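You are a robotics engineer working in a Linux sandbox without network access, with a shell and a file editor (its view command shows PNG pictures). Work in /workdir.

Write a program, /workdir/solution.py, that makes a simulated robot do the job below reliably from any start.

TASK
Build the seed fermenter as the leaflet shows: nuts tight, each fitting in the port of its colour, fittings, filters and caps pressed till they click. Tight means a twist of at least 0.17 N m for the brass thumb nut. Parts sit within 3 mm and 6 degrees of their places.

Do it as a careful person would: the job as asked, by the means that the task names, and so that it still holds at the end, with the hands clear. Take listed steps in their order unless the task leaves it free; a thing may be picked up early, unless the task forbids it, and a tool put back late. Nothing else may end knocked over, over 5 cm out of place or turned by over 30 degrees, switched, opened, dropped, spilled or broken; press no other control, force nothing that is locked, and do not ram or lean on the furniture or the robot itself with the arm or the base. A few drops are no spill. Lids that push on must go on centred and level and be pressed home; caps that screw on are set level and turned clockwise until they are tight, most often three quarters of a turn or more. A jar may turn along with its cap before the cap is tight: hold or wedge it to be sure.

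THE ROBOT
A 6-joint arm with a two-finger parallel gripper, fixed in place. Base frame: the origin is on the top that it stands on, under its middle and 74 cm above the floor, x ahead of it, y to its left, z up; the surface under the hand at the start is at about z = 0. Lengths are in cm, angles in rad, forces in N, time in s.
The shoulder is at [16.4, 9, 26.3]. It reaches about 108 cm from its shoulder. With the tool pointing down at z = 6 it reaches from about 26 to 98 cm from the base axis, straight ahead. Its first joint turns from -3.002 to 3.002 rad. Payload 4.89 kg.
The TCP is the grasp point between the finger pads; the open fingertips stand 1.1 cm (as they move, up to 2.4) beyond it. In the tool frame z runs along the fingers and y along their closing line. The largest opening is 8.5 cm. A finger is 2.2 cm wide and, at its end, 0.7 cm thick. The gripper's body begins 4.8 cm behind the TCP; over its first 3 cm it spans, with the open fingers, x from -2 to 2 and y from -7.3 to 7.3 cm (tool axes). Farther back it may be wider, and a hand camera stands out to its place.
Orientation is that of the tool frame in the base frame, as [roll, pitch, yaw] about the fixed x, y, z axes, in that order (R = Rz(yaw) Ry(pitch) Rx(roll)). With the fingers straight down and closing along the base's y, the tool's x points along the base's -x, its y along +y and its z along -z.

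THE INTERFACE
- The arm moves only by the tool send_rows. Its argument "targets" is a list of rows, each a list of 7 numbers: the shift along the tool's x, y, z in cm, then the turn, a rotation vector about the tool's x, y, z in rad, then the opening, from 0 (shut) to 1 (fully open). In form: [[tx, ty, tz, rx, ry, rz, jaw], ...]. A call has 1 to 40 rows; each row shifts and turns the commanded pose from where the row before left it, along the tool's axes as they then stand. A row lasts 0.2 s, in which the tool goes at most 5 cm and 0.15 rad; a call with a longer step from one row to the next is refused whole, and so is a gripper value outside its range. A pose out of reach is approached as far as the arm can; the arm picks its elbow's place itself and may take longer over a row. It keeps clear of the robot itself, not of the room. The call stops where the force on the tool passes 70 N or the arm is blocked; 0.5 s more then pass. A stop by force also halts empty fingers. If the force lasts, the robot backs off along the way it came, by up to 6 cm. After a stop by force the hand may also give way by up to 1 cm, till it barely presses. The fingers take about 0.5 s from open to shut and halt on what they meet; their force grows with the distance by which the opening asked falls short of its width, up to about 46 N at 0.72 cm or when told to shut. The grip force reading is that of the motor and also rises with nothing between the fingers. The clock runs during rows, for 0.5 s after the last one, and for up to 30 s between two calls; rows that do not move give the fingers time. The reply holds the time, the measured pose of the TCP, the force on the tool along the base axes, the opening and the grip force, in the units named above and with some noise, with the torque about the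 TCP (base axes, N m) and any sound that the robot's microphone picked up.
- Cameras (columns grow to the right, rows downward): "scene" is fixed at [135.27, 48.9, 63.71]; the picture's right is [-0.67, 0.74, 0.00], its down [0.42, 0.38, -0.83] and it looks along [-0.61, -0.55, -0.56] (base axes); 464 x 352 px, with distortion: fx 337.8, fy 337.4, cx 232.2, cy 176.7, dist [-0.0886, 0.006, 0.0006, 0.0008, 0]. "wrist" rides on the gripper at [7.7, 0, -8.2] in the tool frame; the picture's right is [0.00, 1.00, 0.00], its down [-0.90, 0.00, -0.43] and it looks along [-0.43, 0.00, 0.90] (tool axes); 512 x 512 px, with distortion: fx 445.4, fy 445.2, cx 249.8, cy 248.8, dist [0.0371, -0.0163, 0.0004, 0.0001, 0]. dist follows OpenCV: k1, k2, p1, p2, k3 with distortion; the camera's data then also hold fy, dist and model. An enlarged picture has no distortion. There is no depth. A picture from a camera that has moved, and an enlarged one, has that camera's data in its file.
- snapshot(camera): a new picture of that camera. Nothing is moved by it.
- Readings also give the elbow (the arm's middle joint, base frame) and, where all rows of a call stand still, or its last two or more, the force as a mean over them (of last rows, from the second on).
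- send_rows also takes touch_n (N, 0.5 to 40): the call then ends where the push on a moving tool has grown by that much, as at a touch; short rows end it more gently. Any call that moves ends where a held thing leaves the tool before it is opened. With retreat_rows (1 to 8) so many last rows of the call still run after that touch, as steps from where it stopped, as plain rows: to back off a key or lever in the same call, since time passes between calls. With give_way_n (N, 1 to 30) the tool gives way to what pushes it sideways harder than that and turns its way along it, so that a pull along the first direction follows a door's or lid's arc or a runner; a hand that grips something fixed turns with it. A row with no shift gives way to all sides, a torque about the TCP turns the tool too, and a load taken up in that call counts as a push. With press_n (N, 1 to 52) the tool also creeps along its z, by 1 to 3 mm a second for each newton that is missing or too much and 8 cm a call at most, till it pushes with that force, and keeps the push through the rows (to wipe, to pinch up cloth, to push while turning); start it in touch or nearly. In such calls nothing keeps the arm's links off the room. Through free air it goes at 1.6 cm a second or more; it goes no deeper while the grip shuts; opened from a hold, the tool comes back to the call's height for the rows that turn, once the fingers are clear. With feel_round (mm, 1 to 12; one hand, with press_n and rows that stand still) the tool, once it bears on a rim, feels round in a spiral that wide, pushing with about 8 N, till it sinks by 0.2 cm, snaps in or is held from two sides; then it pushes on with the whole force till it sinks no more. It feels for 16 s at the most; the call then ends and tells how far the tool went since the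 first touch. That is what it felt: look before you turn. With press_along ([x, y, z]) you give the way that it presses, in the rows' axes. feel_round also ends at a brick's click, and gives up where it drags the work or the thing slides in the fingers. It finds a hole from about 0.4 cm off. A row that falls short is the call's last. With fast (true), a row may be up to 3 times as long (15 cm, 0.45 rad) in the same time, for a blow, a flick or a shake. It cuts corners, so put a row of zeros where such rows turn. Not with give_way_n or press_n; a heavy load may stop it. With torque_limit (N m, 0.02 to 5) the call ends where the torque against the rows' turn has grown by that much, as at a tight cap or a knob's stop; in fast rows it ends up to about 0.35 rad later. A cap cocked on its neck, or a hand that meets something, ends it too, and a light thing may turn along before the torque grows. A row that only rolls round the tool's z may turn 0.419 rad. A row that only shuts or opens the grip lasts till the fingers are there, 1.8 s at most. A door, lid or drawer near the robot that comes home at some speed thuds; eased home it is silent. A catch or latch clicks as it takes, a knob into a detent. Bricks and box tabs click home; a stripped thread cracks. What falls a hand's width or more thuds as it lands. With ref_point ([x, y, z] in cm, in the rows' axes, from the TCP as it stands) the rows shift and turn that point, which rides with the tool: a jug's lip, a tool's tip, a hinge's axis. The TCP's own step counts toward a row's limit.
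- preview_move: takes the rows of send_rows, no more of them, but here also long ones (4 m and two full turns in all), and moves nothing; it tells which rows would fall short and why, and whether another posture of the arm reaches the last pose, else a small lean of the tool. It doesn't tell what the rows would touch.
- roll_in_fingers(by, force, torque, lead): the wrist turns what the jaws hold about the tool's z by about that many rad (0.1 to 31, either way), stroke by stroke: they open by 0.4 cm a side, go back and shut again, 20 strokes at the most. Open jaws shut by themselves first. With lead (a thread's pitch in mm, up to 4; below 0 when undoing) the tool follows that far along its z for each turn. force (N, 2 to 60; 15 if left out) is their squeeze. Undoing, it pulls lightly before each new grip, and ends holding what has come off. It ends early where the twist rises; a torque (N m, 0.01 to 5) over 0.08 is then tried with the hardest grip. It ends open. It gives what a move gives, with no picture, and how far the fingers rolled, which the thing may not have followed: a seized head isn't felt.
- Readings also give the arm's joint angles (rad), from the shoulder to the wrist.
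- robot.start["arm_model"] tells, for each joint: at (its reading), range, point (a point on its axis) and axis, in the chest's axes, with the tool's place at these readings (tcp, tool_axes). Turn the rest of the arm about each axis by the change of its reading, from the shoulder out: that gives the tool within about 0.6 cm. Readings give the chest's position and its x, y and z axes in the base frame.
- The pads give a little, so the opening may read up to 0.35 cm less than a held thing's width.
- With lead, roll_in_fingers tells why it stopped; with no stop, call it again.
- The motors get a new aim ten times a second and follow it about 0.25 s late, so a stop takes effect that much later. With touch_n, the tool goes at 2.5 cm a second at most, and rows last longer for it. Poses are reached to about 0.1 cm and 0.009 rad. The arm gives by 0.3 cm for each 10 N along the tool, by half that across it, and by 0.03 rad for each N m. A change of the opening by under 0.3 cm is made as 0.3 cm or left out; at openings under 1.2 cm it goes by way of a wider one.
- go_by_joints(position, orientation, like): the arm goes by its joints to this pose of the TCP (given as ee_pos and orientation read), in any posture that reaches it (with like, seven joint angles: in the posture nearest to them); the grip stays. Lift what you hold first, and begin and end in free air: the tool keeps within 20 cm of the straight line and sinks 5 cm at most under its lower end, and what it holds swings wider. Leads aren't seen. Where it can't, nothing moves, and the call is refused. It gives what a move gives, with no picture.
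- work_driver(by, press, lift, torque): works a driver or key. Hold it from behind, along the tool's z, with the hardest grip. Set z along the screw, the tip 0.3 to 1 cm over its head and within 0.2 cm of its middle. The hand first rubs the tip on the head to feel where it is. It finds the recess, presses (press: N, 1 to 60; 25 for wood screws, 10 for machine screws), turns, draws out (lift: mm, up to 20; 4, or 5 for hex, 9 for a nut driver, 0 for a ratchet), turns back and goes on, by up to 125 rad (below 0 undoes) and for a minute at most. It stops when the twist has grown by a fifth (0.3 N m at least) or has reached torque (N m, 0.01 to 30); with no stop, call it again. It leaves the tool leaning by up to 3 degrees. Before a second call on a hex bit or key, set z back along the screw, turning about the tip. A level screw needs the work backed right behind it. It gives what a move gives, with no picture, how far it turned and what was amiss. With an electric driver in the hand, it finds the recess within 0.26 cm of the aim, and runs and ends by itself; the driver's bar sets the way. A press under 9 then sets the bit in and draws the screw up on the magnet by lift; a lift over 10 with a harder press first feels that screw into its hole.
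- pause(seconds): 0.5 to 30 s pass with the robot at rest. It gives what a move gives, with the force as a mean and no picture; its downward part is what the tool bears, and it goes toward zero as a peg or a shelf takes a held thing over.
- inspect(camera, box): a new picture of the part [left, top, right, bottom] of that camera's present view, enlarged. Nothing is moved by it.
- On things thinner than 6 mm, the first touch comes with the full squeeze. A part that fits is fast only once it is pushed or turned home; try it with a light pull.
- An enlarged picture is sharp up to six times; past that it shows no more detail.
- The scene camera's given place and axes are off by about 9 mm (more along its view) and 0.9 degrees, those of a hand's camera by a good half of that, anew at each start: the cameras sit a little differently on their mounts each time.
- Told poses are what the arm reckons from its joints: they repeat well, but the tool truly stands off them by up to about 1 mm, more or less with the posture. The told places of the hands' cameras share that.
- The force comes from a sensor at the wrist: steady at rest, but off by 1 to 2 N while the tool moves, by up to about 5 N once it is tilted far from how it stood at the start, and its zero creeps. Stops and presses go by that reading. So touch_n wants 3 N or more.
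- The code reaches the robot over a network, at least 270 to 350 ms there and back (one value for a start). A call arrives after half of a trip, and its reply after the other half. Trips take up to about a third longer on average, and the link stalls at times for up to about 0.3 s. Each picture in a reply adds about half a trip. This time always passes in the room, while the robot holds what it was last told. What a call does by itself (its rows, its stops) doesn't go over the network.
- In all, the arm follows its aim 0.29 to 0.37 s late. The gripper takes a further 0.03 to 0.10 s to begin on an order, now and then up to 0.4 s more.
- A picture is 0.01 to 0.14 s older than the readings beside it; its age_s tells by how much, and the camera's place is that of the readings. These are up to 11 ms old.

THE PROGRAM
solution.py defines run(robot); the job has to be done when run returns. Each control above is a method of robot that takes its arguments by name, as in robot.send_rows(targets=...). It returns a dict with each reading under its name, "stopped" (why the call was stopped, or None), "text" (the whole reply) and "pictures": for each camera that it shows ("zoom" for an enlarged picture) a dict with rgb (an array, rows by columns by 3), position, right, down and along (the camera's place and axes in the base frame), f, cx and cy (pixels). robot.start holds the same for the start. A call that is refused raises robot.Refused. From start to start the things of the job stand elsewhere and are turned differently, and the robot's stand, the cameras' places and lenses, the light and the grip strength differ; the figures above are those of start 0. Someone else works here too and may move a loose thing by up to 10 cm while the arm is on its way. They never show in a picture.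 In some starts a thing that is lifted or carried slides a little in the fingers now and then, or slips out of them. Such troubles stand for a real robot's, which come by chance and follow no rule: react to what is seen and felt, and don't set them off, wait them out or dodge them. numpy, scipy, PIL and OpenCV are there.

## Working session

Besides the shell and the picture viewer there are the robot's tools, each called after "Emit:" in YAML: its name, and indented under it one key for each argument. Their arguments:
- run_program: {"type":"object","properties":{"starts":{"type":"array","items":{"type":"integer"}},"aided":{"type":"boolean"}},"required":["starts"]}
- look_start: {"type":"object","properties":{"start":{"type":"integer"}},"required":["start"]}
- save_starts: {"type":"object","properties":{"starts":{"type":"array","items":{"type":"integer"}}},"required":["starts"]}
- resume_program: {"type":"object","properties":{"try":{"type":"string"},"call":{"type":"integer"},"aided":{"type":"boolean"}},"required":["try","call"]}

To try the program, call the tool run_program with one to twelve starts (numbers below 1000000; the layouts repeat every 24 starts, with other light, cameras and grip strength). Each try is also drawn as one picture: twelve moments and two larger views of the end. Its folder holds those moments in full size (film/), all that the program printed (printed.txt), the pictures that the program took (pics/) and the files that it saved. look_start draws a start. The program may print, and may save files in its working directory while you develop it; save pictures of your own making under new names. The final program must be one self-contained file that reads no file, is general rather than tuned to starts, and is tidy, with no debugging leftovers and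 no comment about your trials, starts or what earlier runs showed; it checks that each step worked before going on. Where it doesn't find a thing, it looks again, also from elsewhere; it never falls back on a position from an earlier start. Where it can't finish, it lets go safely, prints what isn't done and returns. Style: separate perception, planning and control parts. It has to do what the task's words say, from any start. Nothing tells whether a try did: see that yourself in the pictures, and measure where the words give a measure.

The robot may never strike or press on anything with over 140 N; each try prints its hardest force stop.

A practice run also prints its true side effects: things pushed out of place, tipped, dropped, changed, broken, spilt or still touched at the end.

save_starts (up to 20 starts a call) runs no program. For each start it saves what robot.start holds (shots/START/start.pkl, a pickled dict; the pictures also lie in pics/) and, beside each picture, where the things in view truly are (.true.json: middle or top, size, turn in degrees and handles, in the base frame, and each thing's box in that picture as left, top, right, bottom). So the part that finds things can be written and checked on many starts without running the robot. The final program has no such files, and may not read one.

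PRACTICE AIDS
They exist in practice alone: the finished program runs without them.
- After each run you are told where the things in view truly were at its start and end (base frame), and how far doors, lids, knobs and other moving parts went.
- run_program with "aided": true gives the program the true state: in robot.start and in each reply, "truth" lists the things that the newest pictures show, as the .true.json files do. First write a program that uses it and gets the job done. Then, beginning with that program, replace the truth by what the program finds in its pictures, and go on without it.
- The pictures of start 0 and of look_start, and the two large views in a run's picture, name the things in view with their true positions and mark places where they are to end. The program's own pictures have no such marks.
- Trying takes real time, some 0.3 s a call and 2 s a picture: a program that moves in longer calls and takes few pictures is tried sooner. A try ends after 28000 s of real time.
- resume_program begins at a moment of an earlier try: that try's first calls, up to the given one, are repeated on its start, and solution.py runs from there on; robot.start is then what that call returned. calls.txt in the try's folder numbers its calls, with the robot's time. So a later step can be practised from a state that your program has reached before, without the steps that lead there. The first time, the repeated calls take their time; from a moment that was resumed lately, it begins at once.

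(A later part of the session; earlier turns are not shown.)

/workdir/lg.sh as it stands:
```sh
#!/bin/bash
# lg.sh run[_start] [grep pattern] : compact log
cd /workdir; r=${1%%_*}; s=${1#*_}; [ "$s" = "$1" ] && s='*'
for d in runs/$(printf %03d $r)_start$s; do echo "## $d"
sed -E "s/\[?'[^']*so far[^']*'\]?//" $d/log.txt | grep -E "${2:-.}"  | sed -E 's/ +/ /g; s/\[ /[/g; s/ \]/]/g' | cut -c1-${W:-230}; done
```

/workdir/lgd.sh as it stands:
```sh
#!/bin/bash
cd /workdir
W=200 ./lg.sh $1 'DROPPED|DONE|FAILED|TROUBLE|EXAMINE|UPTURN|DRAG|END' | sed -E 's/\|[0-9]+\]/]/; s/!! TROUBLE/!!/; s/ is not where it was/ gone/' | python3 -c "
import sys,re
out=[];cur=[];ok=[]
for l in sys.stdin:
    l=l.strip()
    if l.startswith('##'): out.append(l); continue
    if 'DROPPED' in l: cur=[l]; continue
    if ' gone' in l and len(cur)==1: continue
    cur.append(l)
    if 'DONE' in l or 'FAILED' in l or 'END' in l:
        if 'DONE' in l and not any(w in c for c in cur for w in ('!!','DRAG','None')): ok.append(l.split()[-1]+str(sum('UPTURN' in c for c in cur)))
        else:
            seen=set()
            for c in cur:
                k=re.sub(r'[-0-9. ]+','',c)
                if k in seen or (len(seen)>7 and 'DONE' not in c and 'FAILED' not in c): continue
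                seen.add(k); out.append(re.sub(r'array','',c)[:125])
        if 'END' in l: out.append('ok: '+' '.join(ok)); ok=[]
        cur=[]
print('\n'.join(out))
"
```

```bash
cd /workdir; W=210 ./lg.sh 35_6 | awk -F'[][|]' '$2>=516 && $2<=760' | grep -v '  fit ' | head -90
```

```text
[516|2558] send_rows 7 [5.91 2.36 -8.44] {} -> z 23.35 F [0.4, -1.2, 0.3] T [0.17, 0.04, 0.01] o 5.11 g 0.1 ['heard: thud']
[516|2558] DROPPED blanking bung [61.6 -6.8 20.3] 6/13
[517|2559] !! TROUBLE the blanking bung is not where it was
[523|2593] attitudes 523 [62.5 -12.2 0.8] [62.5 -12.3 0.7] lean 90 low -0.12 ev 50 25s
[524|2603] attitudes 524 [43.6 -13.5 9.8] [42.7 -12.9 9.9] lean 123 low 8.52 ev 6 7s
[525|2616] attitudes 525 [41.3 -15.1 0.8] [42. -14.5 0.5] lean 87 low -0.36 ev 1 11s
[526|2630] attitudes 526 [77.3 -17.4 0.8] [76.9 -18.7 0.9] lean 83 low -0.05 ev -4 12s
[528|2637] attitudes 528 [62.5 -12.3 0.6] [63.2 -12.5 1.1] lean 123 low -0.24 ev 9 3s
[530|2650] attitudes 530 [62.6 -12.3 0.7] [62.6 -12.3 0.8] lean 89 low -0.08 ev 56 8s
[530|2651] EXAMINE blanking bung [62.6 -12.3 0.7] lean 89 low -0.13 q 0.66 [('black blanking bung', [62.2, -11.8, 0.9], 90)]
[530|2652] UPTURN blanking bung None
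[530|2655] DRAG blanking bung (array([62.77 , -12.152, 4.123]), array([0. , 0.276, -0.961]), array([0.695, -3.939, 0.])) 2s
[533|2662] send_rows 4 [0.37 -0.04 1.22] {'touch_n': 12} -> z 4.89 F [0.4, -0.7, 0.4] T [0.07, 0.06, 0.04] o 0.0 g 44.9 
[534|2664] send_rows 9 [0.36 0. 1.26] {'touch_n': 3} -> z 4.31 F [0.3, -1.1, 1.0] T [0.12, 0.03, 0.02] o 0.0 g 44.9 stopped in row 7: the force on the tool changed by as much as was aske 
[535|2666] send_rows 12 [3.81 -0.71 -0.98] {'touch_n': 12} -> z 4.17 F [0.3, -1.2, -0.4] T [0.17, 0.05, 0.02] o 0.0 g 45.1 
[542|2693] attitudes 542 [62.3 -12.6 0.8] [62.3 -12.6 0.7] lean 91 low -0.13 ev 49 18s
[543|2711] attitudes 543 [56.7 -12. 9.5] [56.8 -12.3 9.5] lean 91 low 8.64 ev 18 14s
[544|2732] attitudes 544 [57.5 -11.9 0.8] [57.8 -12. 0.8] lean 91 low -0.06 ev 35 19s
[545|2754] attitudes 545 [52. -12.8 9.5] [52.3 -12.5 9.5] lean 91 low 8.60 ev 5 19s
[547|2761] attitudes 547 [62.3 -12.6 0.6] [61.8 -12.8 0.2] lean 120 low -1.13 ev 6 3s
[549|2779] attitudes 549 [62.9 -12.8 -0.6] [62.3 -12.2 0.1] lean 93 low -0.84 ev 37 14s
[549|2781] EXAMINE blanking bung [62.4 -12.6 0.7] lean 89 low -0.16 q 0.64 [('black blanking bung', [62.0, -12.2, 0.8], 90)]
[549|2783] UPTURN blanking bung None
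[549|2789] DRAG blanking bung (array([62.458, -12.409, 4.113]), array([0. , 0.276, -0.961]), array([0.695, -3.939, 0.])) 6s
[552|2796] send_rows 4 [0.3 0.02 1.25] {'touch_n': 12} -> z 4.96 F [0.3, -1.4, 0.7] T [0.15, 0.04, 0.02] o 0.0 g 45.1 
[553|2798] send_rows 10 [0.35 -0.01 1.34] {'touch_n': 3} -> z 4.30 F [0.8, -1.2, 0.5] T [0.15, 0.11, 0.04] o 0.0 g 44.6 stopped in row 7: the force on the tool changed by as much as was aske 
[554|2801] send_rows 12 [3.82 -0.69 -0.98] {'touch_n': 12} -> z 4.11 F [0.5, -1.4, -0.2] T [0.17, 0.07, 0.0] o 0.0 g 45.2 
[561|2824] attitudes 561 [62.5 -12.7 0.8] [62.4 -12.7 0.8] lean 87 low -0.08 ev 49 14s
[562|2843] attitudes 562 [51.9 -12.8 9.5] [52.8 -12.5 9.4] lean 91 low 8.53 ev 5 16s
[563|2857] attitudes 563 [51.6 -12.8 0.8] [52.6 -12.8 0.6] lean 91 low -0.29 ev 12 11s
[564|2879] attitudes 564 [56.8 -12. 9.5] [56.3 -12.1 9.5] lean 93 low 8.61 ev 20 20s
[566|2893] attitudes 566 [62.2 -12.7 1.8] [61.7 -13.1 1.5] lean 119 low 0.21 ev 19 9s
[568|2917] attitudes 568 [63.2 -12.9 1.7] [62.6 -12.9 1.1] lean 88 low 0.22 ev 58 18s
[568|2918] EXAMINE blanking bung [62.4 -12.7 0.7] lean 90 low -0.13 q 0.72 [('black blanking bung', [62.1, -12.3, 0.8], 90)]
[568|2919] UPTURN blanking bung None
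[568|2922] DRAG blanking bung (array([62.367, -12.501, 4.103]), array([0. , 0.276, -0.961]), array([0.695, -3.939, 0.])) 3s
[571|2929] send_rows 4 [0.37 -0.01 1.22] {'touch_n': 12} -> z 4.91 F [0.4, -1.0, 0.2] T [0.12, 0.05, 0.03] o 0.0 g 39.9 
[572|2931] send_rows 10 [0.33 0.03 1.31] {'touch_n': 3} -> z 4.30 F [0.8, -1.3, 0.1] T [0.16, 0.1, 0.05] o 0.0 g 39.6 stopped in row 7: the force on the tool changed by as much as was aske 
[573|2934] send_rows 12 [3.82 -0.67 -0.97] {'touch_n': 12} -> z 4.14 F [0.9, -0.7, -0.4] T [0.1, 0.13, 0.04] o 0.0 g 40.2 
[580|2950] attitudes 580 [62.6 -12.8 0.8] [62.5 -12.8 0.8] lean 87 low -0.05 ev 49 7s
[581|2973] attitudes 581 [56.7 -12.2 9.2] [56.8 -12.3 9.2] lean 92 low 8.31 ev 21 20s
[582|2996] attitudes 582 [57.4 -12. 0.8] [57.8 -11.8 0.7] lean 92 low -0.14 ev 41 20s
[583|3014] attitudes 583 [52. -12.9 9.2] [53. -12.5 9.2] lean 91 low 8.30 ev 5 15s
[585|3031] attitudes 585 [62.5 -12.8 1.] [63. -12.7 1.4] lean 117 low 0.09 ev 16 14s
[587|3057] attitudes 587 [62.1 -13.6 0.8] [62.7 -12.9 0.9] lean 89 low -0.01 ev 56 20s
[587|3059] EXAMINE blanking bung [62.6 -12.9 0.8] lean 89 low -0.12 q 0.66 [('black blanking bung', [62.2, -12.4, 0.8], 90)]
[587|3060] UPTURN blanking bung None
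[587|3062] DRAG blanking bung (array([62.692, -12.718, 4.144]), array([0. , 0.276, -0.961]), array([0.695, -3.939, 0.])) 1s
[590|3070] send_rows 4 [0.44 0.04 1.26] {'touch_n': 12} -> z 4.89 F [0.8, -1.3, -0.1] T [0.18, 0.11, 0.04] o 0.0 g 44.7 
[591|3072] send_rows 9 [0.36 -0.05 1.24] {'touch_n': 3} -> z 4.29 F [0.5, -1.2, 0.3] T [0.16, 0.06, 0.03] o 0.0 g 44.7 stopped in row 6: the force on the tool changed by as much as was aske 
[592|3074] send_rows 12 [3.82 -0.69 -0.97] {'touch_n': 12} -> z 4.14 F [0.8, -0.9, -0.4] T [0.13, 0.1, 0.03] o 0.0 g 44.2 
[599|3096] attitudes 599 [62.6 -12.9 0.8] [62.5 -12.9 0.8] lean 87 low -0.06 ev 50 12s
[600|3114] attitudes 600 [71.9 -19.1 0.8] [72.5 -18.7 1.] lean 86 low 0.05 ev 18 16s
[601|3140] attitudes 601 [56.6 -12.2 9.2] [56.8 -12.3 9.1] lean 92 low 8.25 ev 21 24s
[602|3163] attitudes 602 [57.4 -12. 0.8] [57.7 -11.8 0.9] lean 92 low 0.05 ev 42 20s
[604|3175] attitudes 604 [62.5 -12.9 0.9] [63.3 -12.6 1.5] lean 65 low -0.10 ev 4 8s
[606|3198] attitudes 606 [63.1 -12.7 1.3] [62.7 -13. 0.9] lean 89 low 0.05 ev 55 17s
[606|3198] EXAMINE blanking bung [62.7 -12.9 0.8] lean 84 low -0.17 q 0.61 [('black blanking bung', [62.3, -12.5, 0.8], 90)]
[606|3199] UPTURN blanking bung None
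[606|3203] DRAG blanking bung (array([63.132, -13.063, 4.252]), array([0. , 0.276, -0.961]), array([-0.695, -3.939, 0.])) 4s
[609|3210] send_rows 4 [0.32 0.08 1.24] {'touch_n': 12} -> z 5.05 F [0.7, -1.0, 0.2] T [0.13, 0.09, 0.03] o 0.0 g 44.9 
[610|3212] send_rows 9 [0.35 -0.05 1.29] {'touch_n': 3} -> z 4.29 F [-0.2, -1.1, -0.2] T [0.16, -0.03, 0.0] o 0.0 g 45.0 stopped in row 8: the force on the tool changed by as much as was aske 
[611|3214] send_rows 11 [3.81 0.7 -0.99] {'touch_n': 12} -> z 4.15 F [-0.5, -1.2, 0.2] T [0.16, -0.08, -0.02] o 0.0 g 44.8 
[618|3233] attitudes 618 [62.5 -13.3 0.8] [62.4 -13.2 0.8] lean 91 low -0.11 ev 47 11s
[619|3254] attitudes 619 [72. -19.2 0.8] [72.5 -18.7 1.] lean 86 low 0.04 ev 18 17s
[620|3264] attitudes 620 [56.9 -12. 9.5] [56.8 -12.3 9.4] lean 92 low 8.55 ev 21 7s
[621|3276] attitudes 621 [57.7 -11.7 0.8] [57.7 -11.8 0.9] lean 93 low 0.06 ev 41 9s
[623|3292] attitudes 623 [62.4 -13.2 0.9] [62. -12.5 0.4] lean 112 low -0.83 ev 15 12s
[625|3313] attitudes 625 [62.3 -12.6 0.1] [62.5 -12.6 0.1] lean 93 low -0.83 ev 33 17s
[625|3315] EXAMINE blanking bung None q 0.44 [('black blanking bung', [62.1, -12.8, 0.8], 90)]
[627|3325] attitudes 627 [57.7 -11.8 1.3] [57.3 -11.7 1.2] lean 115 low -0.03 ev 9 3s
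[629|3343] attitudes 629 [57.7 -11.8 1.2] [57.8 -12.2 0.9] lean 56 low -0.91 ev 11 13s
[629|3344] EXAMINE blanking bung None q 0.49 [('black blanking bung', [62.1, -12.8, 0.8], 90)]
[631|3363] attitudes 631 [56.7 -12.4 10.2] [56.6 -12.1 9.9] lean 54 low 8.04 ev 12 14s
[633|3384] attitudes 633 [56.7 -12.3 9.7] [56.2 -11.5 10.2] lean 53 low 8.29 ev 14 16s
[633|3385] EXAMINE blanking bung None q 0.29 [('black blanking bung', [62.1, -12.8, 0.8], 90)]
[635|3395] attitudes 635 [72.9 -18.8 0.] [72.3 -18.3 -0.3] lean 124 low -1.69 ev 13 6s
[637|3412] attitudes 637 [72.4 -18.7 -1.] [73.3 -18.1 -0.7] lean 86 low -1.63 ev 21 12s
[637|3413] EXAMINE blanking bung None q 0.39 [('black blanking bung', [62.1, -12.8, 0.8], 90)]
[640|3445] attitudes 640 [65.3 -8.4 14.5] [65.7 -8. 14.2] lean 113 low 12.99 ev 18 23s
[641|3464] attitudes 641 [62.3 -13. 0.8] [62.5 -13.1 0.9] lean 91 low 0.04 ev 53 16s
[642|3488] attitudes 642 [59.3 -8.1 8.1] [58.8 -8.8 8.4] lean 90 low 7.57 ev 7 22s
[643|3511] attitudes 643 [56.8 -10.1 0.8] [56.6 -11. 1.1] lean 90 low 0.29 ev 6 19s
[645|3529] attitudes 645 [62.4 -13.2 0.8] [62. -12.5 0.3] lean 112 low -0.94 ev 13 14s
[647|3551] attitudes 647 [62.2 -12.6 0.1] [62.5 -12.5 0.] lean 94 low -0.89 ev 32 17s
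[647|3553] EXAMINE blanking bung None q 0.32 [('black blanking bung', [62.1, -12.8, 0.8], 90)]
[649|3579] attitudes 649 [65.9 -7.5 15.6] [66. -7.6 15.4] lean 59 low 13.70 ev 10 21s
[651|3605] attitudes 651 [66.7 -7.2 15.4] [65.9 -7.3 15.9] lean 90 low 15.07 ev 11 18s
[651|3608] EXAMINE blanking bung None q 0.28 [('black blanking bung', [62.1, -12.8, 0.8], 90)]
[654|3636] attitudes 654 [71.5 -18.8 0.8] [72.4 -18.9 1.1] lean 10 low -1.33 ev 4 19s
```

```bash
cd /workdir; ls runs/035_start6 | head -50; cat runs/035_start6/printed.txt | tail; ls -la runs/035_start6/views.pkl; ls runs/035_start6/film
```

```text
calls.txt
ck0057.pkl
ck0101.pkl
ck0145.pkl
ck0186.pkl
ck0282.pkl
ck0324.pkl
ck0368.pkl
ck0413.pkl
ck0461.pkl
ck0505.pkl
ck0983.pkl
ck1211.pkl
ck1293.pkl
ck1349.pkl
ck1537.pkl
ck1603.pkl
ck1709.pkl
film
film.png
fits.pkl
log.txt
pics
printed.txt
solution.py
views.pkl
-rw-r--r-- 1 agent agent 498342182 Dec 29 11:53 runs/035_start6/views.pkl
00_0s.png
01_80s.png
02_248s.png
03_539s.png
04_1027s.png
05_1418s.png
06_1747s.png
07_2394s.png
08_3284s.png
09_4048s.png
10_4748s.png
11_5276s.png
```

View /workdir/runs/035_start6/film.png

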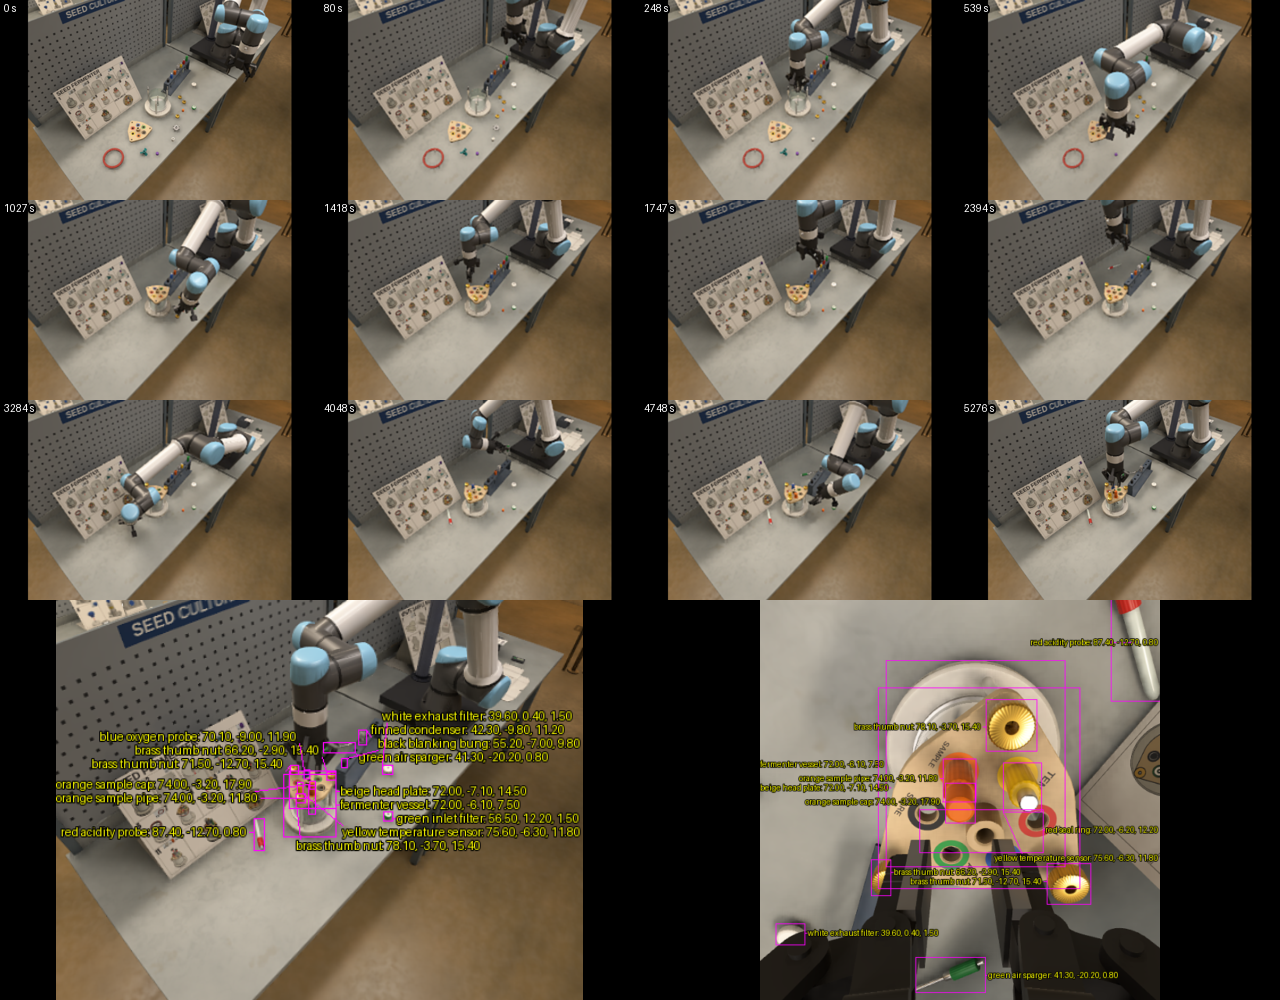

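```bash
cd /workdir; W=210 ./lg.sh 35_6 | awk -F'[][|]' '$2>=660 && $2<=1210' | grep -v -E '  fit |attitudes' | head -150 | cut -c1-190
```

```text
[661|3748] EXAMINE blanking bung None q 0.34 [('black blanking bung', [62.1, -12.8, 0.8], 90)]
[677|3915] EXAMINE blanking bung None q 0.32 [('black blanking bung', [62.1, -12.8, 0.8], 90)]
[681|3972] EXAMINE blanking bung None q 0.29 [('black blanking bung', [62.1, -12.8, 0.8], 90)]
[685|4004] EXAMINE blanking bung None q 0.39 [('black blanking bung', [62.1, -12.8, 0.8], 90)]
[689|4052] EXAMINE blanking bung [34.2 -13.3 10.3] lean 0 low 7.92 q 0.65 [('black blanking bung', [62.1, -12.8, 0.8], 90)]
[689|4057] grasp blanking bung yaw -120 tilt 0 1406.1s
[692|4063] fit blanking bung [692] q 0.83 d [0.024 -0.053 0. 0. 0. 0.] at [34.218 -13.356 9.125 0. 0. -0.421]
[693|4064] send_rows 4 [0.02 0.12 2.56] {'touch_n': 12} -> z 14.65 F [0.3, -1.5, -0.4] T [0.22, 0.03, 0.03] o 2.92 g 0.1 
[694|4065] send_rows 7 [-0.07 -0.06 2.43] {'touch_n': 6} -> z 12.15 F [0.3, -1.3, -0.2] T [0.21, 0.04, 0.0] o 2.92 g 0.0 
[695|4065] fit blanking bung [695] q 0.88 d [-0.03 -0.096 0.008 0. 0. 0.] at [34.188 -13.452 9.133 0. 0. -0.421]
[695|4066] fit blanking bung [692, 695] q 0.88 d [0.003 0.017 -0.012 0. 0. 0.] at [34.191 -13.435 9.121 0. 0. -0.421]
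[697|4069] send_rows 6 [0. -0.01 -2.5] {'touch_n': 12} -> z 14.67 F [-0.2, -1.3, -0.9] T [0.15, -0.06, 0.0] o 1.68 g 55.5 
[699|4073] in hand blanking bung q 0.42>0.42 d [0.01 -0. 0. 0. 0.26 0.]
[700|4080] send_rows 15 [17.94 32.72 -6.56] {} -> z 21.85 F [-2.8, 1.4, 13.1] T [-0.2, 0.16, -0.09] o 1.68 g 56.2 
[701|4084] send_rows 1 [-0.22 -0.07 0.55] {} -> z 21.83 F [-7.1, 8.0, 24.7] T [-0.16, 0.33, -0.21] o 1.68 g 55.7 
[702|4087] send_rows 1 [-0.24 -0.08 0.53] {} -> z 21.77 F [-8.7, 16.4, 35.1] T [0.06, 0.51, -0.3] o 1.68 g 55.3 
[703|4099] !! TROUBLE the arm does not get there
[706|4104] send_rows 4 [0.05 0.01 2.33] {'touch_n': 12} -> z 14.13 F [0.8, -4.3, 3.2] T [0.0, -0.01, 0.06] o 1.68 g 56.4 
[707|4106] in hand blanking bung q 0.11>0.87 d [-0.23 -0.02 -0.78 0.05 -33.41 -0.01]
[708|4111] send_rows 8 [-1.49 -0.09 0.74] {'touch_n': 12} -> z 12.99 F [0.2, -2.8, 0.9] T [-0.04, -0.02, 0.03] o 1.68 g 55.7 
[709|4112] in hand blanking bung q 0.96>0.96 d [-0.01 0.02 -0. 0. -0.23 0.]
[710|4116] send_rows 4 [-0.07 0.03 -0.1] {'touch_n': 12} -> z 13.02 F [-0.5, -3.7, 0.8] T [0.04, -0.07, 0.04] o 1.68 g 55.9 
[711|4117] in hand blanking bung q 0.95>0.95 d [-0. -0. 0. -0. 0.04 -0.]
[712|4120] send_rows 8 [-0.82 0.06 1.25] {'touch_n': 6} -> z 12.85 F [-0.6, -3.4, 2.2] T [-0.08, -0.05, 0.01] o 1.68 g 55.6 stopped in row 3: the force on the tool changed by as much as was 
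[712|4120] lower to 0.30 got 1.62
[713|4122] send_rows 1 [-0.13 0. 0.21] {} -> z 12.81 F [-0.8, -5.4, 6.3] T [-0.02, -0.07, 0.02] o 1.68 g 55.9 
[714|4123] send_rows 1 [-0.16 0.01 0.2] {} -> z 12.71 F [0.3, -7.9, 10.3] T [-0.01, -0.04, 0.06] o 1.68 g 55.4 
[715|4125] send_rows 1 [-0.18 0.04 0.18] {} -> z 12.61 F [0.2, -11.2, 16.5] T [-0.06, -0.22, -0.03] o 1.68 g 55.7 
[717|4129] send_rows 6 [-0.6 0. 0.91] {'touch_n': 6} -> z 12.62 F [1.3, -4.0, 1.2] T [0.0, 0.05, 0.07] o 1.68 g 55.8 stopped in row 4: the force on the tool changed by as much as was aske 
[717|4129] lower to 0.30 got 1.39
[718|4140] send_rows 2 [0. 0. 0.] {'press_n': 8, 'feel_round': 3} -> z 12.03 F [1.61, -7.21, 8.13] T [-0.02, -0.06, 0.0] o 1.68 g 55.7 stopped in row 2: it sank and bears again, or is held f
[719|4142] send_rows 3 [-0.28 0. 0.42] {'touch_n': 6} -> z 11.96 F [-0.2, -5.1, 2.1] T [-0.02, 0.09, 0.08] o 1.68 g 55.7 stopped in row 3: the force on the tool changed by as much as was ask
[719|4142] lower to 0.30 got 0.74
[720|4144] send_rows 1 [-0.15 0.01 0.2] {} -> z 11.91 F [1.8, -7.7, 6.5] T [-0.03, -0.02, 0.05] o 1.68 g 55.5 
[721|4145] send_rows 1 [-0.17 0.06 0.19] {} -> z 11.88 F [-1.0, -5.1, 13.9] T [0.12, -0.08, 0.02] o 1.68 g 55.7 
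[723|4149] send_rows 2 [-0.22 0. 0.32] {'touch_n': 6} -> z 11.90 F [0.6, -4.0, 1.5] T [-0.08, -0.1, -0.04] o 1.68 g 55.6 stopped in row 2: the force on the tool changed by as much as was ask
[723|4149] lower to 0.30 got 0.68
[724|4185] send_rows 2 [0. 0. 0.] {'press_n': 8, 'feel_round': 3} -> z 11.16 F [-0.35, -2.79, 7.71] T [0.08, 0.04, 0.06] o 1.68 g 56.1 ['the tool went since the first touch: [0.28, -0.81, -0
[725|4186] send_rows 14 [1.44 -1.69 1.39] {'touch_n': 4} -> z 11.15 F [-0.8, -1.3, 0.4] T [0.04, -0.07, 0.0] o 1.68 g 55.7 stopped in row 4: the force on the tool changed by as much as was a
[727|4194] grasp blanking bung yaw -83 tilt 0 4.6s
[730|4198] fit blanking bung [730] q 0.02 d [0.5 -0.544 0.001 0. 0. 0.] at [35.189 -16.296 9.126 0. 0. 1.662]
[730|4198] !! TROUBLE the blanking bung is not where it was
[743|4327] EXAMINE blanking bung [62.5 -13.2 0.7] lean 89 low -0.17 q 0.69 [('black blanking bung', [62.1, -12.8, 0.8], 90)]
[743|4330] UPTURN blanking bung None
[743|4339] DRAG blanking bung (array([62.459, -12.907, 4.078]), array([0. , 0.276, -0.961]), array([0.695, -3.939, 0.])) 9s
[746|4348] send_rows 4 [0.37 0.02 1.28] {'touch_n': 12} -> z 4.85 F [-0.1, -1.5, 0.1] T [0.16, -0.03, 0.0] o 0.0 g 43.1 
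[747|4349] send_rows 9 [0.36 0.03 1.28] {'touch_n': 3} -> z 4.29 F [-0.8, -1.4, 3.6] T [0.24, 0.01, 0.04] o 0.0 g 43.8 stopped in row 6: the force on the tool changed by as much as was aske 
[748|4352] send_rows 12 [3.82 -0.71 -0.96] {'touch_n': 12} -> z 4.14 F [-0.4, -0.8, -0.2] T [0.09, -0.05, -0.01] o 0.0 g 43.6 
[762|4477] EXAMINE blanking bung [62.6 -13.3 0.8] lean 89 low -0.10 q 0.65 [('black blanking bung', [62.2, -12.9, 0.8], 90)]
[762|4480] UPTURN blanking bung None
[762|4488] DRAG blanking bung (array([62.535, -13.091, 4.152]), array([0. , 0.276, -0.961]), array([0.695, -3.939, 0.])) 9s
[765|4496] send_rows 4 [0.39 0. 1.2] {'touch_n': 12} -> z 4.96 F [-0.2, -1.7, -0.1] T [0.21, -0.03, 0.0] o 0.0 g 44.6 
[766|4498] send_rows 10 [0.32 0.05 1.33] {'touch_n': 3} -> z 4.31 F [0.5, -1.2, 0.1] T [0.14, 0.08, 0.02] o 0.0 g 45.1 stopped in row 7: the force on the tool changed by as much as was aske 
[767|4500] send_rows 12 [3.82 -0.69 -0.97] {'touch_n': 12} -> z 4.12 F [-0.1, -1.0, 0.3] T [0.09, -0.02, 0.0] o 0.0 g 45.0 
[781|4668] EXAMINE blanking bung [62.6 -13.4 0.8] lean 89 low -0.06 q 0.64 [('black blanking bung', [62.2, -13.0, 0.8], 90)]
[781|4669] UPTURN blanking bung None
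[781|4674] DRAG blanking bung (array([62.823, -13.102, 4.192]), array([0. , 0.276, -0.961]), array([-0.695, -3.939, 0.])) 4s
[784|4681] send_rows 4 [0.33 0.03 1.24] {'touch_n': 12} -> z 4.95 F [0.2, -1.9, 0.4] T [0.22, 0.02, 0.02] o 0.0 g 41.5 
[785|4683] send_rows 9 [0.38 -0.02 1.26] {'touch_n': 3} -> z 4.30 F [-0.3, -1.5, 1.3] T [0.18, 0.01, 0.01] o 0.0 g 41.3 stopped in row 7: the force on the tool changed by as much as was aske
[786|4686] send_rows 12 [3.82 0.69 -0.97] {'touch_n': 12} -> z 4.12 F [-0.2, -1.1, 0.2] T [0.13, 0.0, 0.0] o 0.0 g 41.3 
[800|4817] EXAMINE blanking bung [62.7 -13.4 0.8] lean 89 low -0.09 q 0.67 [('black blanking bung', [62.2, -13.0, 0.8], 90)]
[800|4820] UPTURN blanking bung None
[800|4830] DRAG blanking bung (array([62.684, -13.111, 4.15]), array([0. , 0.276, -0.961]), array([0.695, -3.939, 0.])) 11s
[803|4838] send_rows 4 [0.38 -0.01 1.23] {'touch_n': 12} -> z 4.85 F [-0.1, -1.7, 0.4] T [0.2, 0.0, 0.03] o 0.0 g 45.5 
[804|4840] send_rows 9 [0.31 0.03 1.21] {'touch_n': 3} -> z 4.28 F [0.9, -1.5, -0.1] T [0.22, 0.13, 0.04] o 0.0 g 44.0 stopped in row 7: the force on the tool changed by as much as was aske 
[805|4842] send_rows 12 [3.83 -0.68 -0.96] {'touch_n': 12} -> z 4.15 F [-0.2, -0.4, 0.1] T [0.03, 0.0, 0.0] o 0.0 g 44.9 
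[819|4981] EXAMINE blanking bung [62.7 -13.5 0.8] lean 90 low -0.07 q 0.67 [('black blanking bung', [62.3, -13.1, 0.8], 90)]
[819|4983] UPTURN blanking bung None
[819|4988] DRAG blanking bung (array([62.734, -13.34 , 4.165]), array([0.071, 0.266, -0.961]), array([3.064, -2.571, 0.])) 5s
[822|4996] send_rows 4 [0.35 -0.06 1.29] {'touch_n': 12} -> z 4.90 F [0.0, -1.4, 0.7] T [0.16, 0.03, 0.05] o 0.0 g 42.3 
[823|4997] send_rows 9 [0.31 0.09 1.25] {'touch_n': 3} -> z 4.30 F [0.6, -1.2, 0.4] T [0.13, 0.09, 0.06] o 0.0 g 42.6 stopped in row 7: the force on the tool changed by as much as was aske 
[824|5000] send_rows 12 [1.68 -3.62 -0.34] {'touch_n': 12} -> z 4.11 F [-0.1, -1.0, -0.4] T [0.14, -0.01, 0.01] o 0.0 g 41.8 
[838|5125] EXAMINE blanking bung [63.1 -13.8 0.8] lean 90 low -0.01 q 0.66 [('black blanking bung', [62.7, -13.5, 0.8], 90)]
[838|5126] UPTURN blanking bung None
[838|5133] DRAG blanking bung (array([63.16 , -13.593, 4.216]), array([0.071, 0.266, -0.961]), array([-0.695, -3.939, 0.])) 7s
[841|5140] send_rows 4 [0.39 0. 1.19] {'touch_n': 12} -> z 4.99 F [0.2, -1.3, 0.2] T [0.17, 0.04, 0.04] o 0.0 g 45.5 
[842|5142] send_rows 9 [0.32 0.02 1.29] {'touch_n': 3} -> z 4.30 F [0.5, -1.2, 1.5] T [0.12, 0.1, 0.06] o 0.0 g 44.4 stopped in row 7: the force on the tool changed by as much as was aske 
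[843|5144] send_rows 11 [3.86 -0.35 -0.99] {'touch_n': 12} -> z 4.15 F [0.2, -0.8, 0.1] T [0.1, 0.06, 0.03] o 0.0 g 45.2 
[857|5279] EXAMINE blanking bung [63. -14.1 0.8] lean 90 low -0.07 q 0.70 [('black blanking bung', [62.6, -13.8, 0.8], 90)]
[857|5279] !! TROUBLE the blanking bung does not stay upright
[859|5285] UPTURN blanking bung None
[859|5290] DRAG blanking bung (array([63.59 , -14.287, 4.096]), array([0.139, 0. , -0.99]), array([-0.695, -3.939, 0.])) 5s
[862|5296] send_rows 4 [0.22 0.09 1.31] {'touch_n': 12} -> z 4.89 F [0.5, -1.1, 0.6] T [0.17, 0.1, 0.05] o 0.0 g 45.4 
[863|5298] send_rows 9 [0.18 -0.02 1.33] {'touch_n': 3} -> z 4.22 F [0.2, -1.1, 1.4] T [0.14, 0.02, 0.03] o 0.0 g 45.1 stopped in row 7: the force on the tool changed by as much as was aske 
[864|5300] send_rows 12 [0.71 -3.94 -0.] {'touch_n': 12} -> z 4.06 F [0.5, -0.5, 0.4] T [0.08, 0.09, 0.02] o 0.0 g 44.3 
[878|5450] EXAMINE blanking bung [63. -14.2 0.8] lean 90 low -0.09 q 0.73 [('black blanking bung', [62.6, -13.8, 0.8], 90)]
[878|5450] UPTURN blanking bung None
[878|5454] DRAG blanking bung (array([63.651, -13.983, 4.033]), array([0.134, 0.036, -0.99]), array([-0.695, -3.939, 0.])) 4s
[881|5463] send_rows 4 [0.24 -0.03 1.3] {'touch_n': 12} -> z 4.82 F [0.7, -0.7, 0.2] T [0.12, 0.12, 0.04] o 0.0 g 44.9 
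[882|5464] send_rows 9 [0.21 0.01 1.32] {'touch_n': 3} -> z 4.21 F [0.0, -1.3, 0.7] T [0.19, 0.0, 0.05] o 0.0 g 45.5 stopped in row 6: the force on the tool changed by as much as was aske 
[883|5468] send_rows 12 [1.69 -3.63 -0.11] {'touch_n': 12} -> z 4.05 F [0.5, -0.4, 0.5] T [0.06, 0.1, 0.01] o 0.0 g 44.9 
[897|5579] EXAMINE blanking bung [62.7 -15. 0.8] lean 89 low -0.02 q 0.79 [('black blanking bung', [62.3, -14.6, 0.9], 90)]
[897|5582] UPTURN blanking bung (0, 0, '[89. -10. 0.8] lean 89 low -0.03')
[900|5589] fit blanking bung [900] q 0.66 d [0.056 -0.039 -0.051 0.137 0.252 0.125] at [61.726 -14.422 0.774 -42.676 -78.967 -2.436]
[901|5590] send_rows 4 [-0.09 -0.01 3.17] {'touch_n': 12} -> z 4.76 F [0.4, -0.9, 0.1] T [0.14, 0.05, 0.02] o 2.92 g 0.0 
[902|5591] send_rows 5 [-0.02 0. 1.98] {'touch_n': 6} -> z 2.75 F [0.5, -0.9, 0.1] T [0.13, 0.06, 0.02] o 2.92 g 0.1 
[903|5592] fit blanking bung [903] q 0.70 d [-0.025 0.009 0.04 0.012 0.022 -0.228] at [61.701 -14.414 0.814 -43.001 -78.819 -2.663]
[903|5592] fit blanking bung [900, 903] q 0.67 d [0.029 -0.012 -0.046 -0.062 -0.114 0.093] at [61.729 -14.425 0.767 -42.811 -78.775 -2.57]
[905|5595] send_rows 6 [0.02 0. -2.5] {'touch_n': 12} -> z 5.24 F [0.9, -1.1, -0.4] T [0.18, 0.12, 0.0] o 1.68 g 56.1 
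[906|5597] in hand blanking bung q 0.60>0.61 d [0.01 -0.01 -0.01 0. -0.13 -0.13]
[906|5600] !! TROUBLE there is no clear way
[909|5606] in hand blanking bung q 0.54>0.63 d [0. -0. -0.01 -0. -0.01 0.02]
[910|5609] send_rows 4 [0.01 -0.03 2.02] {'touch_n': 12} -> z 3.70 F [1.3, -0.7, 0.2] T [0.12, 0.18, 0.02] o 1.68 g 55.7 
[911|5611] send_rows 7 [0.03 -0.04 1.37] {'touch_n': 4} -> z 2.74 F [0.8, -0.6, 0.5] T [0.08, 0.12, 0.03] o 1.68 g 55.7 stopped in row 7: the force on the tool changed by as much as was aske
[913|5615] UPTURN blanking bung (15, 15, '[89. -10. 0.8] lean 90 low -0.03')
[916|5617] fit blanking bung [916] q 0.62 d [-0.157 -0.127 -0.033 0.226 0.236 -0.465] at [61.597 -14.59 0.746 -62.373 -64.75 -18.016]
[917|5619] send_rows 4 [-0.75 -0.24 2.8] {'touch_n': 12} -> z 4.87 F [0.7, -1.3, 0.3] T [0.17, 0.08, 0.02] o 2.92 g 0.1 
[918|5620] send_rows 6 [-0.53 0.01 2.06] {'touch_n': 6} -> z 2.76 F [0.6, -1.5, -0.3] T [0.2, 0.09, -0.01] o 2.92 g 0.0 
[919|5620] fit blanking bung [919] q 0.61 d [0.01 -0.005 0.066 0.06 0.062 0.099] at [61.607 -14.595 0.812 -62.321 -64.92 -17.917]
[919|5621] fit blanking bung [916, 919] q 0.60 d [-0.007 0.005 0.003 -0.101 -0.106 -0.002] at [61.6 -14.59 0.815 -62.222 -64.811 -17.92]
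[921|5624] send_rows 6 [0.65 -0.01 -2.41] {'touch_n': 12} -> z 5.27 F [0.2, -1.1, -0.6] T [0.14, 0.04, -0.02] o 1.68 g 55.5 
[922|5625] in hand blanking bung q 0.40>0.43 d [0. -0.01 0.01 0.08 0.27 -0.29]
[924|5633] in hand blanking bung q 0.52>0.55 d [-0.01 0.01 0. -0.03 0.37 0.11]
[925|5634] send_rows 4 [-0.49 0.01 1.91] {'touch_n': 12} -> z 3.83 F [0.7, -0.2, 0.4] T [0.03, 0.11, 0.03] o 1.68 g 55.8 
[926|5637] send_rows 8 [-0.39 -0.06 1.36] {'touch_n': 4} -> z 2.81 F [0.0, -0.6, 1.5] T [0.09, 0.05, 0.05] o 1.68 g 55.8 stopped in row 8: the force on the tool changed by as much as was ask
[941|5761] EXAMINE blanking bung [88.9 -9.9 0.8] lean 90 low -0.05 q 0.76 [('black blanking bung', [89.6, -9.5, 0.9], 90)]
[941|5762] UPTURN blanking bung (55, -35, '[55.8 -9.5 10.3] lean 0 low 7.92')
[944|5771] fit blanking bung [944] q 0.67 d [0.027 -0.004 -0.014 -0.291 0.51 0.17] at [89.977 -9.263 0.772 -44.363 77.526 4.13]
[945|5772] send_rows 4 [-2.43 0.05 1.73] {'touch_n': 12} -> z 4.58 F [0.6, -0.4, 2.6] T [-0.13, 0.31, 0.1] o 2.89 g 0.0 
[946|5773] send_rows 5 [-1.58 0. 1.15] {'touch_n': 6} -> z 2.66 F [0.5, -0.6, 1.9] T [-0.07, 0.22, 0.12] o 2.89 g 0.0 
[947|5774] fit blanking bung [947] q 0.75 d [-0.044 -0.027 0.098 -0.407 0.706 0.374] at [89.934 -9.29 0.871 -44.459 76.53 4.504]
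[947|5774] fit blanking bung [944, 947] q 0.73 d [-0.011 -0.005 0.02 -0.304 0.525 -0.12] at [89.923 -9.295 0.891 -43.994 76.099 4.383]
[949|5778] send_rows 6 [2.03 0. -1.46] {'touch_n': 12} -> z 5.13 F [0.6, -0.9, 1.4] T [-0.03, 0.19, 0.13] o 1.68 g 55.7 
[950|5779] in hand blanking bung q 0.82>0.82 d [0.01 0.04 0.01 -0.7 0.01 0.5]
[952|5787] send_rows 4 [1.36 -0.04 1.94] {'touch_n': 12} -> z 14.23 F [0.5, -1.4, -0.8] T [0.16, 0.06, -0.06] o 1.68 g 55.6 
[953|5788] in hand blanking bung q 0.82>0.82 d [-0. -0.01 -0. 0. 0.05 -0.]
[954|5790] send_rows 8 [0.85 0.04 1.22] {'touch_n': 6} -> z 13.63 F [1.0, -0.8, -0.6] T [0.26, 0.06, -0.08] o 1.68 g 55.9 stopped in row 6: the force on the tool changed by as much as was as
[954|5790] lower to 0.30 got 1.18
[957|5796] send_rows 3 [0.27 0. 0.4] {'touch_n': 6} -> z 12.74 F [0.2, -1.0, -0.3] T [0.19, 0.03, -0.04] o 1.68 g 55.3 
[957|5796] lower to 0.30 got 0.30
[958|5798] send_rows 4 [0.33 0. 0.62] {'touch_n': 4} -> z 12.58 F [0.5, -1.1, -0.1] T [0.15, 0.06, -0.05] o 1.68 g 55.6 stopped in row 3: the force on the tool changed by as much as was aske
[960|5803] grasp blanking bung yaw -116 tilt 0 190.5s
[963|5806] fit blanking bung [963] q 0.83 d [-0.034 -0.056 0.024 0. 0. 0.] at [55.813 -9.423 9.149 0. 0. 34.102]
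[964|5808] send_rows 4 [-0.11 -0.04 2.65] {'touch_n': 12} -> z 14.57 F [0.2, -1.6, 0.4] T [0.23, 0.02, 0.01] o 2.92 g 0.0 
[965|5809] send_rows 6 [0.04 0.03 2.31] {'touch_n': 6} -> z 12.28 F [1.0, -1.4, 0.3] T [0.22, 0.13, 0.02] o 2.92 g 0.0 
[966|5809] fit blanking bung [966] q 0.70 d [0.013 0.019 0.026 0. 0. 0.] at [55.825 -9.404 9.175 0. 0. 34.102]
[966|5809] fit blanking bung [963, 966] q 0.76 d [-0.006 -0.01 -0.015 0. 0. 0.] at [55.819 -9.413 9.161 0. 0. 34.102]
[968|5813] send_rows 6 [-0.01 0.01 -2.5] {'touch_n': 12} -> z 14.74 F [0.7, -1.2, -0.4] T [0.18, 0.1, 0.01] o 1.68 g 55.8 
[970|5815] in hand blanking bung q 0.72>0.72 d [-0.04 0. -0. -0. -0.48 0.]
[972|5819] in hand blanking bung q 0.74>0.74 d [-0.01 -0. 0.02 -0.01 0.02 -0.]
[974|5821] fit head plate [974] q 0.31 d [-0.111 0.704 -0.005 0.015 0.079 5.98] at [70.495 -4.217 12.802 -0.306 -0.172 -164.223]
[974|5821] !! TROUBLE the head plate is not where it was
[974|5821] FAILED blanking bung the head plate is not where it was [('black blanking bung', [68.5, -2.2, 18.9], 1)]
[977|5827] send_rows 4 [0.02 -0.02 2.38] {'touch_n': 12} -> z 14.16 F [0.8, -0.9, 0.4] T [0.15, 0.1, 0.02] o 1.68 g 55.9 
[978|5827] in hand blanking bung q 0.79>0.79 d [-0.01 0. 0.01 -0.01 0.09 -0.]
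[979|5830] send_rows 8 [0. 0.03 1.58] {'touch_n': 6} -> z 12.56 F [1.4, -1.8, -0.4] T [0.26, 0.17, 0.03] o 1.68 g 55.4 
[979|5830] lower to 0.30 got 0.23
[980|5831] send_rows 4 [0.01 0. 0.63] {'touch_n': 4} -> z 12.30 F [0.8, -1.2, 1.2] T [0.18, 0.08, 0.02] o 1.68 g 56.0 stopped in row 4: the force on the tool changed by as much as was aske 
[983|5834] == CHECKPOINT 21 click_in acidity probe real 5834s t 2751.6
[983|5835] grasp acidity probe yaw -140 tilt 0 1.0s
```

```bash
cd /workdir; for s in 0 1 3 4; do ./lgd.sh 35_$s | cut -c1-150; done
```

```text
## runs/035_start0
[155] DROPPED impeller [96.2 6.8 18.1] 4/14
[166] EXAMINE impeller None q 0.85 [('teal impeller', [110.9, 4.5, 1.2], 0)]
[193] !! the impeller is not found
[193] FAILED impeller the impeller is not found [('teal impeller', [110.9, 4.5, 1.2], 0)]
[494] DROPPED acidity probe [48.3 -18.6 29.1] 5/15
[522] !! the acidity probe is not found
[522] FAILED acidity probe the acidity probe is not found [('red acidity probe', [9.8, 5.6, 0.7], 88)]
[536] DROPPED oxygen probe [66.1 -11.1 27.1] 6/10
[547] EXAMINE oxygen probe [49.3 -13.8 0.8] lean 89 low -0.09 q 0.75 [('blue oxygen probe', [53.0, -15.3, 0.8], 88)]
[547] UPTURN oxygen probe None
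[547] DRAG oxygen probe (([49.354, -14.182, 4.199]), ([-0.195, -0.195, -0.961]), ([3.064, 2.571, 0.])) 6s
[579] UPTURN oxygen probe (-45, 43, '[56.7 -22.2 11.1] lean 0 low 1.00')
[639] DONE oxygen probe
[770] DROPPED sample pipe [57.9 -18.1 30.4] 4/14
[781] EXAMINE sample pipe [60.5 -11.8 0.8] lean 87 low -0.38 q 0.70 [('orange sample pipe', [61.0, -7.5, 0.7], 86)]
[781] UPTURN sample pipe (0, 0, '[88.6 -10.3 1.2] lean 87 low -0.05')
[816] !! the sample pipe gone
[835] !! there is no clear way
[855] EXAMINE sample pipe None q 0.51 [('orange sample pipe', [94.8, -7.2, 0.7], 86)]
[887] FAILED sample pipe there is no clear way [('orange sample pipe', [94.9, -7.3, 3.1], 87)]
[906] DROPPED condenser [48. -20.4 22.8] 2/13
[932] EXAMINE condenser None q 0.44 []
[987] !! the condenser is not found
[987] FAILED condenser the condenser is not found []
[993] !! the inlet filter gone
[1020] !! the inlet filter is not found
[1020] FAILED inlet filter the inlet filter is not found []
[1023] END real 6124s
ok: turbine0 sleeve0 ring0 plate0 nut1 nut0 nut0 bung0 sensor0 sparger1
## runs/035_start1
[72] DROPPED turbine [86. 15.2 13.7] 2/12
[86] EXAMINE turbine None q 0.37 [('steel turbine', [-71.2, -56.1, -72.8], 180)]
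[232] !! the turbine is not found
[232] FAILED turbine the turbine is not found [('steel turbine', [-71.2, -56.1, -72.8], 180)]
[245] DROPPED seal ring [103.5 -5.4 19.] 7/18
[256] EXAMINE seal ring [107.1 -2.3 0.5] lean 0 low -0.09 q 0.92 [('red seal ring', [109.9, -0.2, 0.6], 0)]
[266] !! the seal ring gone
[295] DONE seal ring
[500] DROPPED thumb nut [50.6 3.8 19.2] 5/11
[512] EXAMINE thumb nut [73.4 13.2 0.7] lean 177 low -0.21 q 0.64 [('brass thumb nut', [52.8, -2.3, 0.9], 0), ('brass thumb n
[512] UPTURN thumb nut (55, -22, '[89. -5.2 1.2] lean 100 low -0.09')
[618] !! the thumb nut gone
[631] EXAMINE thumb nut None q 0.85 [('brass thumb nut', [52.8, -2.3, 0.9], 0), ('brass thumb nut', [53.4, -8.5, 0.9], 0), ('
[730] DONE thumb nut
[803] DROPPED acidity probe [46.3 -21.1 30.1] 6/16
[814] EXAMINE acidity probe [49.1 -39.5 0.8] lean 88 low -0.21 q 0.76 [('red acidity probe', [34.7, -19.5, 7.1], 0)]
[814] UPTURN acidity probe None
[814] DRAG acidity probe (([48.816, -39.339, 4.166]), ([-0.203, -0.352, -0.914]), ([0.695, 3.939, 0.])) 2s
[878] UPTURN acidity probe (-30, -30, '[88.8 -5.4 0.8] lean 88 low -0.09')
[928] !! the acidity probe does not stay upright
[936] !! the acidity probe gone
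[984] FAILED acidity probe the acidity probe gone [('red acidity probe', [34.7, -19.5, 7.1], 0)]
[1250] DROPPED condenser [57.6 -16.7 24.3] 6/12
[1276] EXAMINE condenser None q 0.36 []
[1354] !! the condenser is not found
[1354] FAILED condenser the condenser is not found []
[1481] END real 10162s
ok: plate0 nut0 nut2 bung0 probe0 sensor0 sparger2 pipe0 cap0 filter0
## runs/035_start3
[221] DROPPED spindle cap [94.6 8.2 18.4] 5/14
[249] !! the spindle cap is not found
[249] FAILED spindle cap the spindle cap is not found [('purple spindle cap', [59.6, 145.8, -73.3], 89)]
[346] DROPPED thumb nut [66.8 -4.9 18.8] 6/10
[371] EXAMINE thumb nut None q 0.22 [('brass thumb nut', [68.9, -21.1, -72.8], 90), ('brass thumb nut', [51.2, 5.4, 0.9], 0),
[410] !! the thumb nut is not found
[410] FAILED thumb nut the thumb nut is not found [('brass thumb nut', [68.9, -21.1, -72.8], 90), ('brass thumb nut', [51.2, 
[423] DROPPED thumb nut [51.2 5.3 15.4] 3/14
[435] EXAMINE thumb nut [63.8 -3. 0.7] lean 177 low -0.17 q 0.64 [('brass thumb nut', [68.9, -21.1, -72.8], 90), ('brass thum
[435] UPTURN thumb nut None
[435] DRAG thumb nut (([63.579, -1.945, 3.958]), ([0.192, -0.718, -0.669]), ([-3.064, 2.571, 0.])) 5s
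[436] !! there is no clear way
[448] FAILED thumb nut there is no clear way [('brass thumb nut', [68.9, -21.1, -72.8], 90), ('brass thumb nut', [63.8, -2.9,
[718] DROPPED temperature sensor [44.3 -12.3 32.4] 5/16
[729] EXAMINE temperature sensor None q 0.44 [('yellow temperature sensor', [38.2, -10.1, 1.5], 91)]
[754] !! the temperature sensor is not found
[754] FAILED temperature sensor the temperature sensor is not found [('yellow temperature sensor', [38.2, -10.1, 1.5], 91)]
[1084] END real 5443s
ok: turbine0 sleeve0 impeller0 ring0 plate0 nut1 bung0 probe0 probe0 sparger0 pipe0 condenser1 cap0 filter0 filter0
## runs/035_start4
[68] DROPPED turbine [84.2 10.3 17.6] 3/10
[82] EXAMINE turbine None q 0.20 [('steel turbine', [84.2, 10.2, 1.2], 0)]
[104] EXAMINE turbine [84.2 10.2 1.2] lean 0 low -0.01 q 0.81 [('steel turbine', [84.2, 10.2, 1.2], 0)]
[124] DONE turbine
[249] DROPPED spindle cap [107.5 4.1 17.8] 4/18
[277] !! the spindle cap is not found
[277] FAILED spindle cap the spindle cap is not found [('purple spindle cap', [128.0, 1.9, 0.7], 180)]
[374] DROPPED thumb nut [63.4 -2.1 19.1] 6/12
[387] EXAMINE thumb nut [61.7 -6.3 0.8] lean 176 low -0.18 q 0.66 [('brass thumb nut', [61.8, -6.3, 0.9], 180), ('brass thumb
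[387] UPTURN thumb nut None
[387] DRAG thumb nut (([61.071, -4.992, 3.795]), ([0.415, -0.718, -0.559]), ([-2. , 3.464, 0.])) 7s
[388] !! there is no clear way
[400] FAILED thumb nut there is no clear way [('brass thumb nut', [61.8, -6.3, 0.9], 180), ('brass thumb nut', [62.4, 13.0, 0
[557] DROPPED blanking bung [60.1 -6. 20.2] 4/11
[571] EXAMINE blanking bung [54.1 -9.6 10.] lean 90 low 9.15 q 0.79 [('black blanking bung', [54.6, -9.2, 10.1], 91)]
[571] UPTURN blanking bung None
[571] DRAG blanking bung (([54.756, -9.643, 13.302]), ([0.139, 0. , -0.99]), ([0.695, -3.939, 0.])) 3s
[588] EXAMINE blanking bung None q 0.29 [('black blanking bung', [75.1, -33.2, 0.9], 90)]
[606] DRAG blanking bung None 19s
[606] !! the blanking bung cannot be reached
[759] !! the blanking bung is not found
[759] FAILED blanking bung the blanking bung is not found [('black blanking bung', [75.1, -33.2, 0.9], 90)]
[1343] END real 7461s
ok: sleeve1 impeller0 ring0 plate0 nut0 nut2 probe0 probe0 sensor1 sparger1 pipe0 condenser1 cap0 filter0 filter1
```

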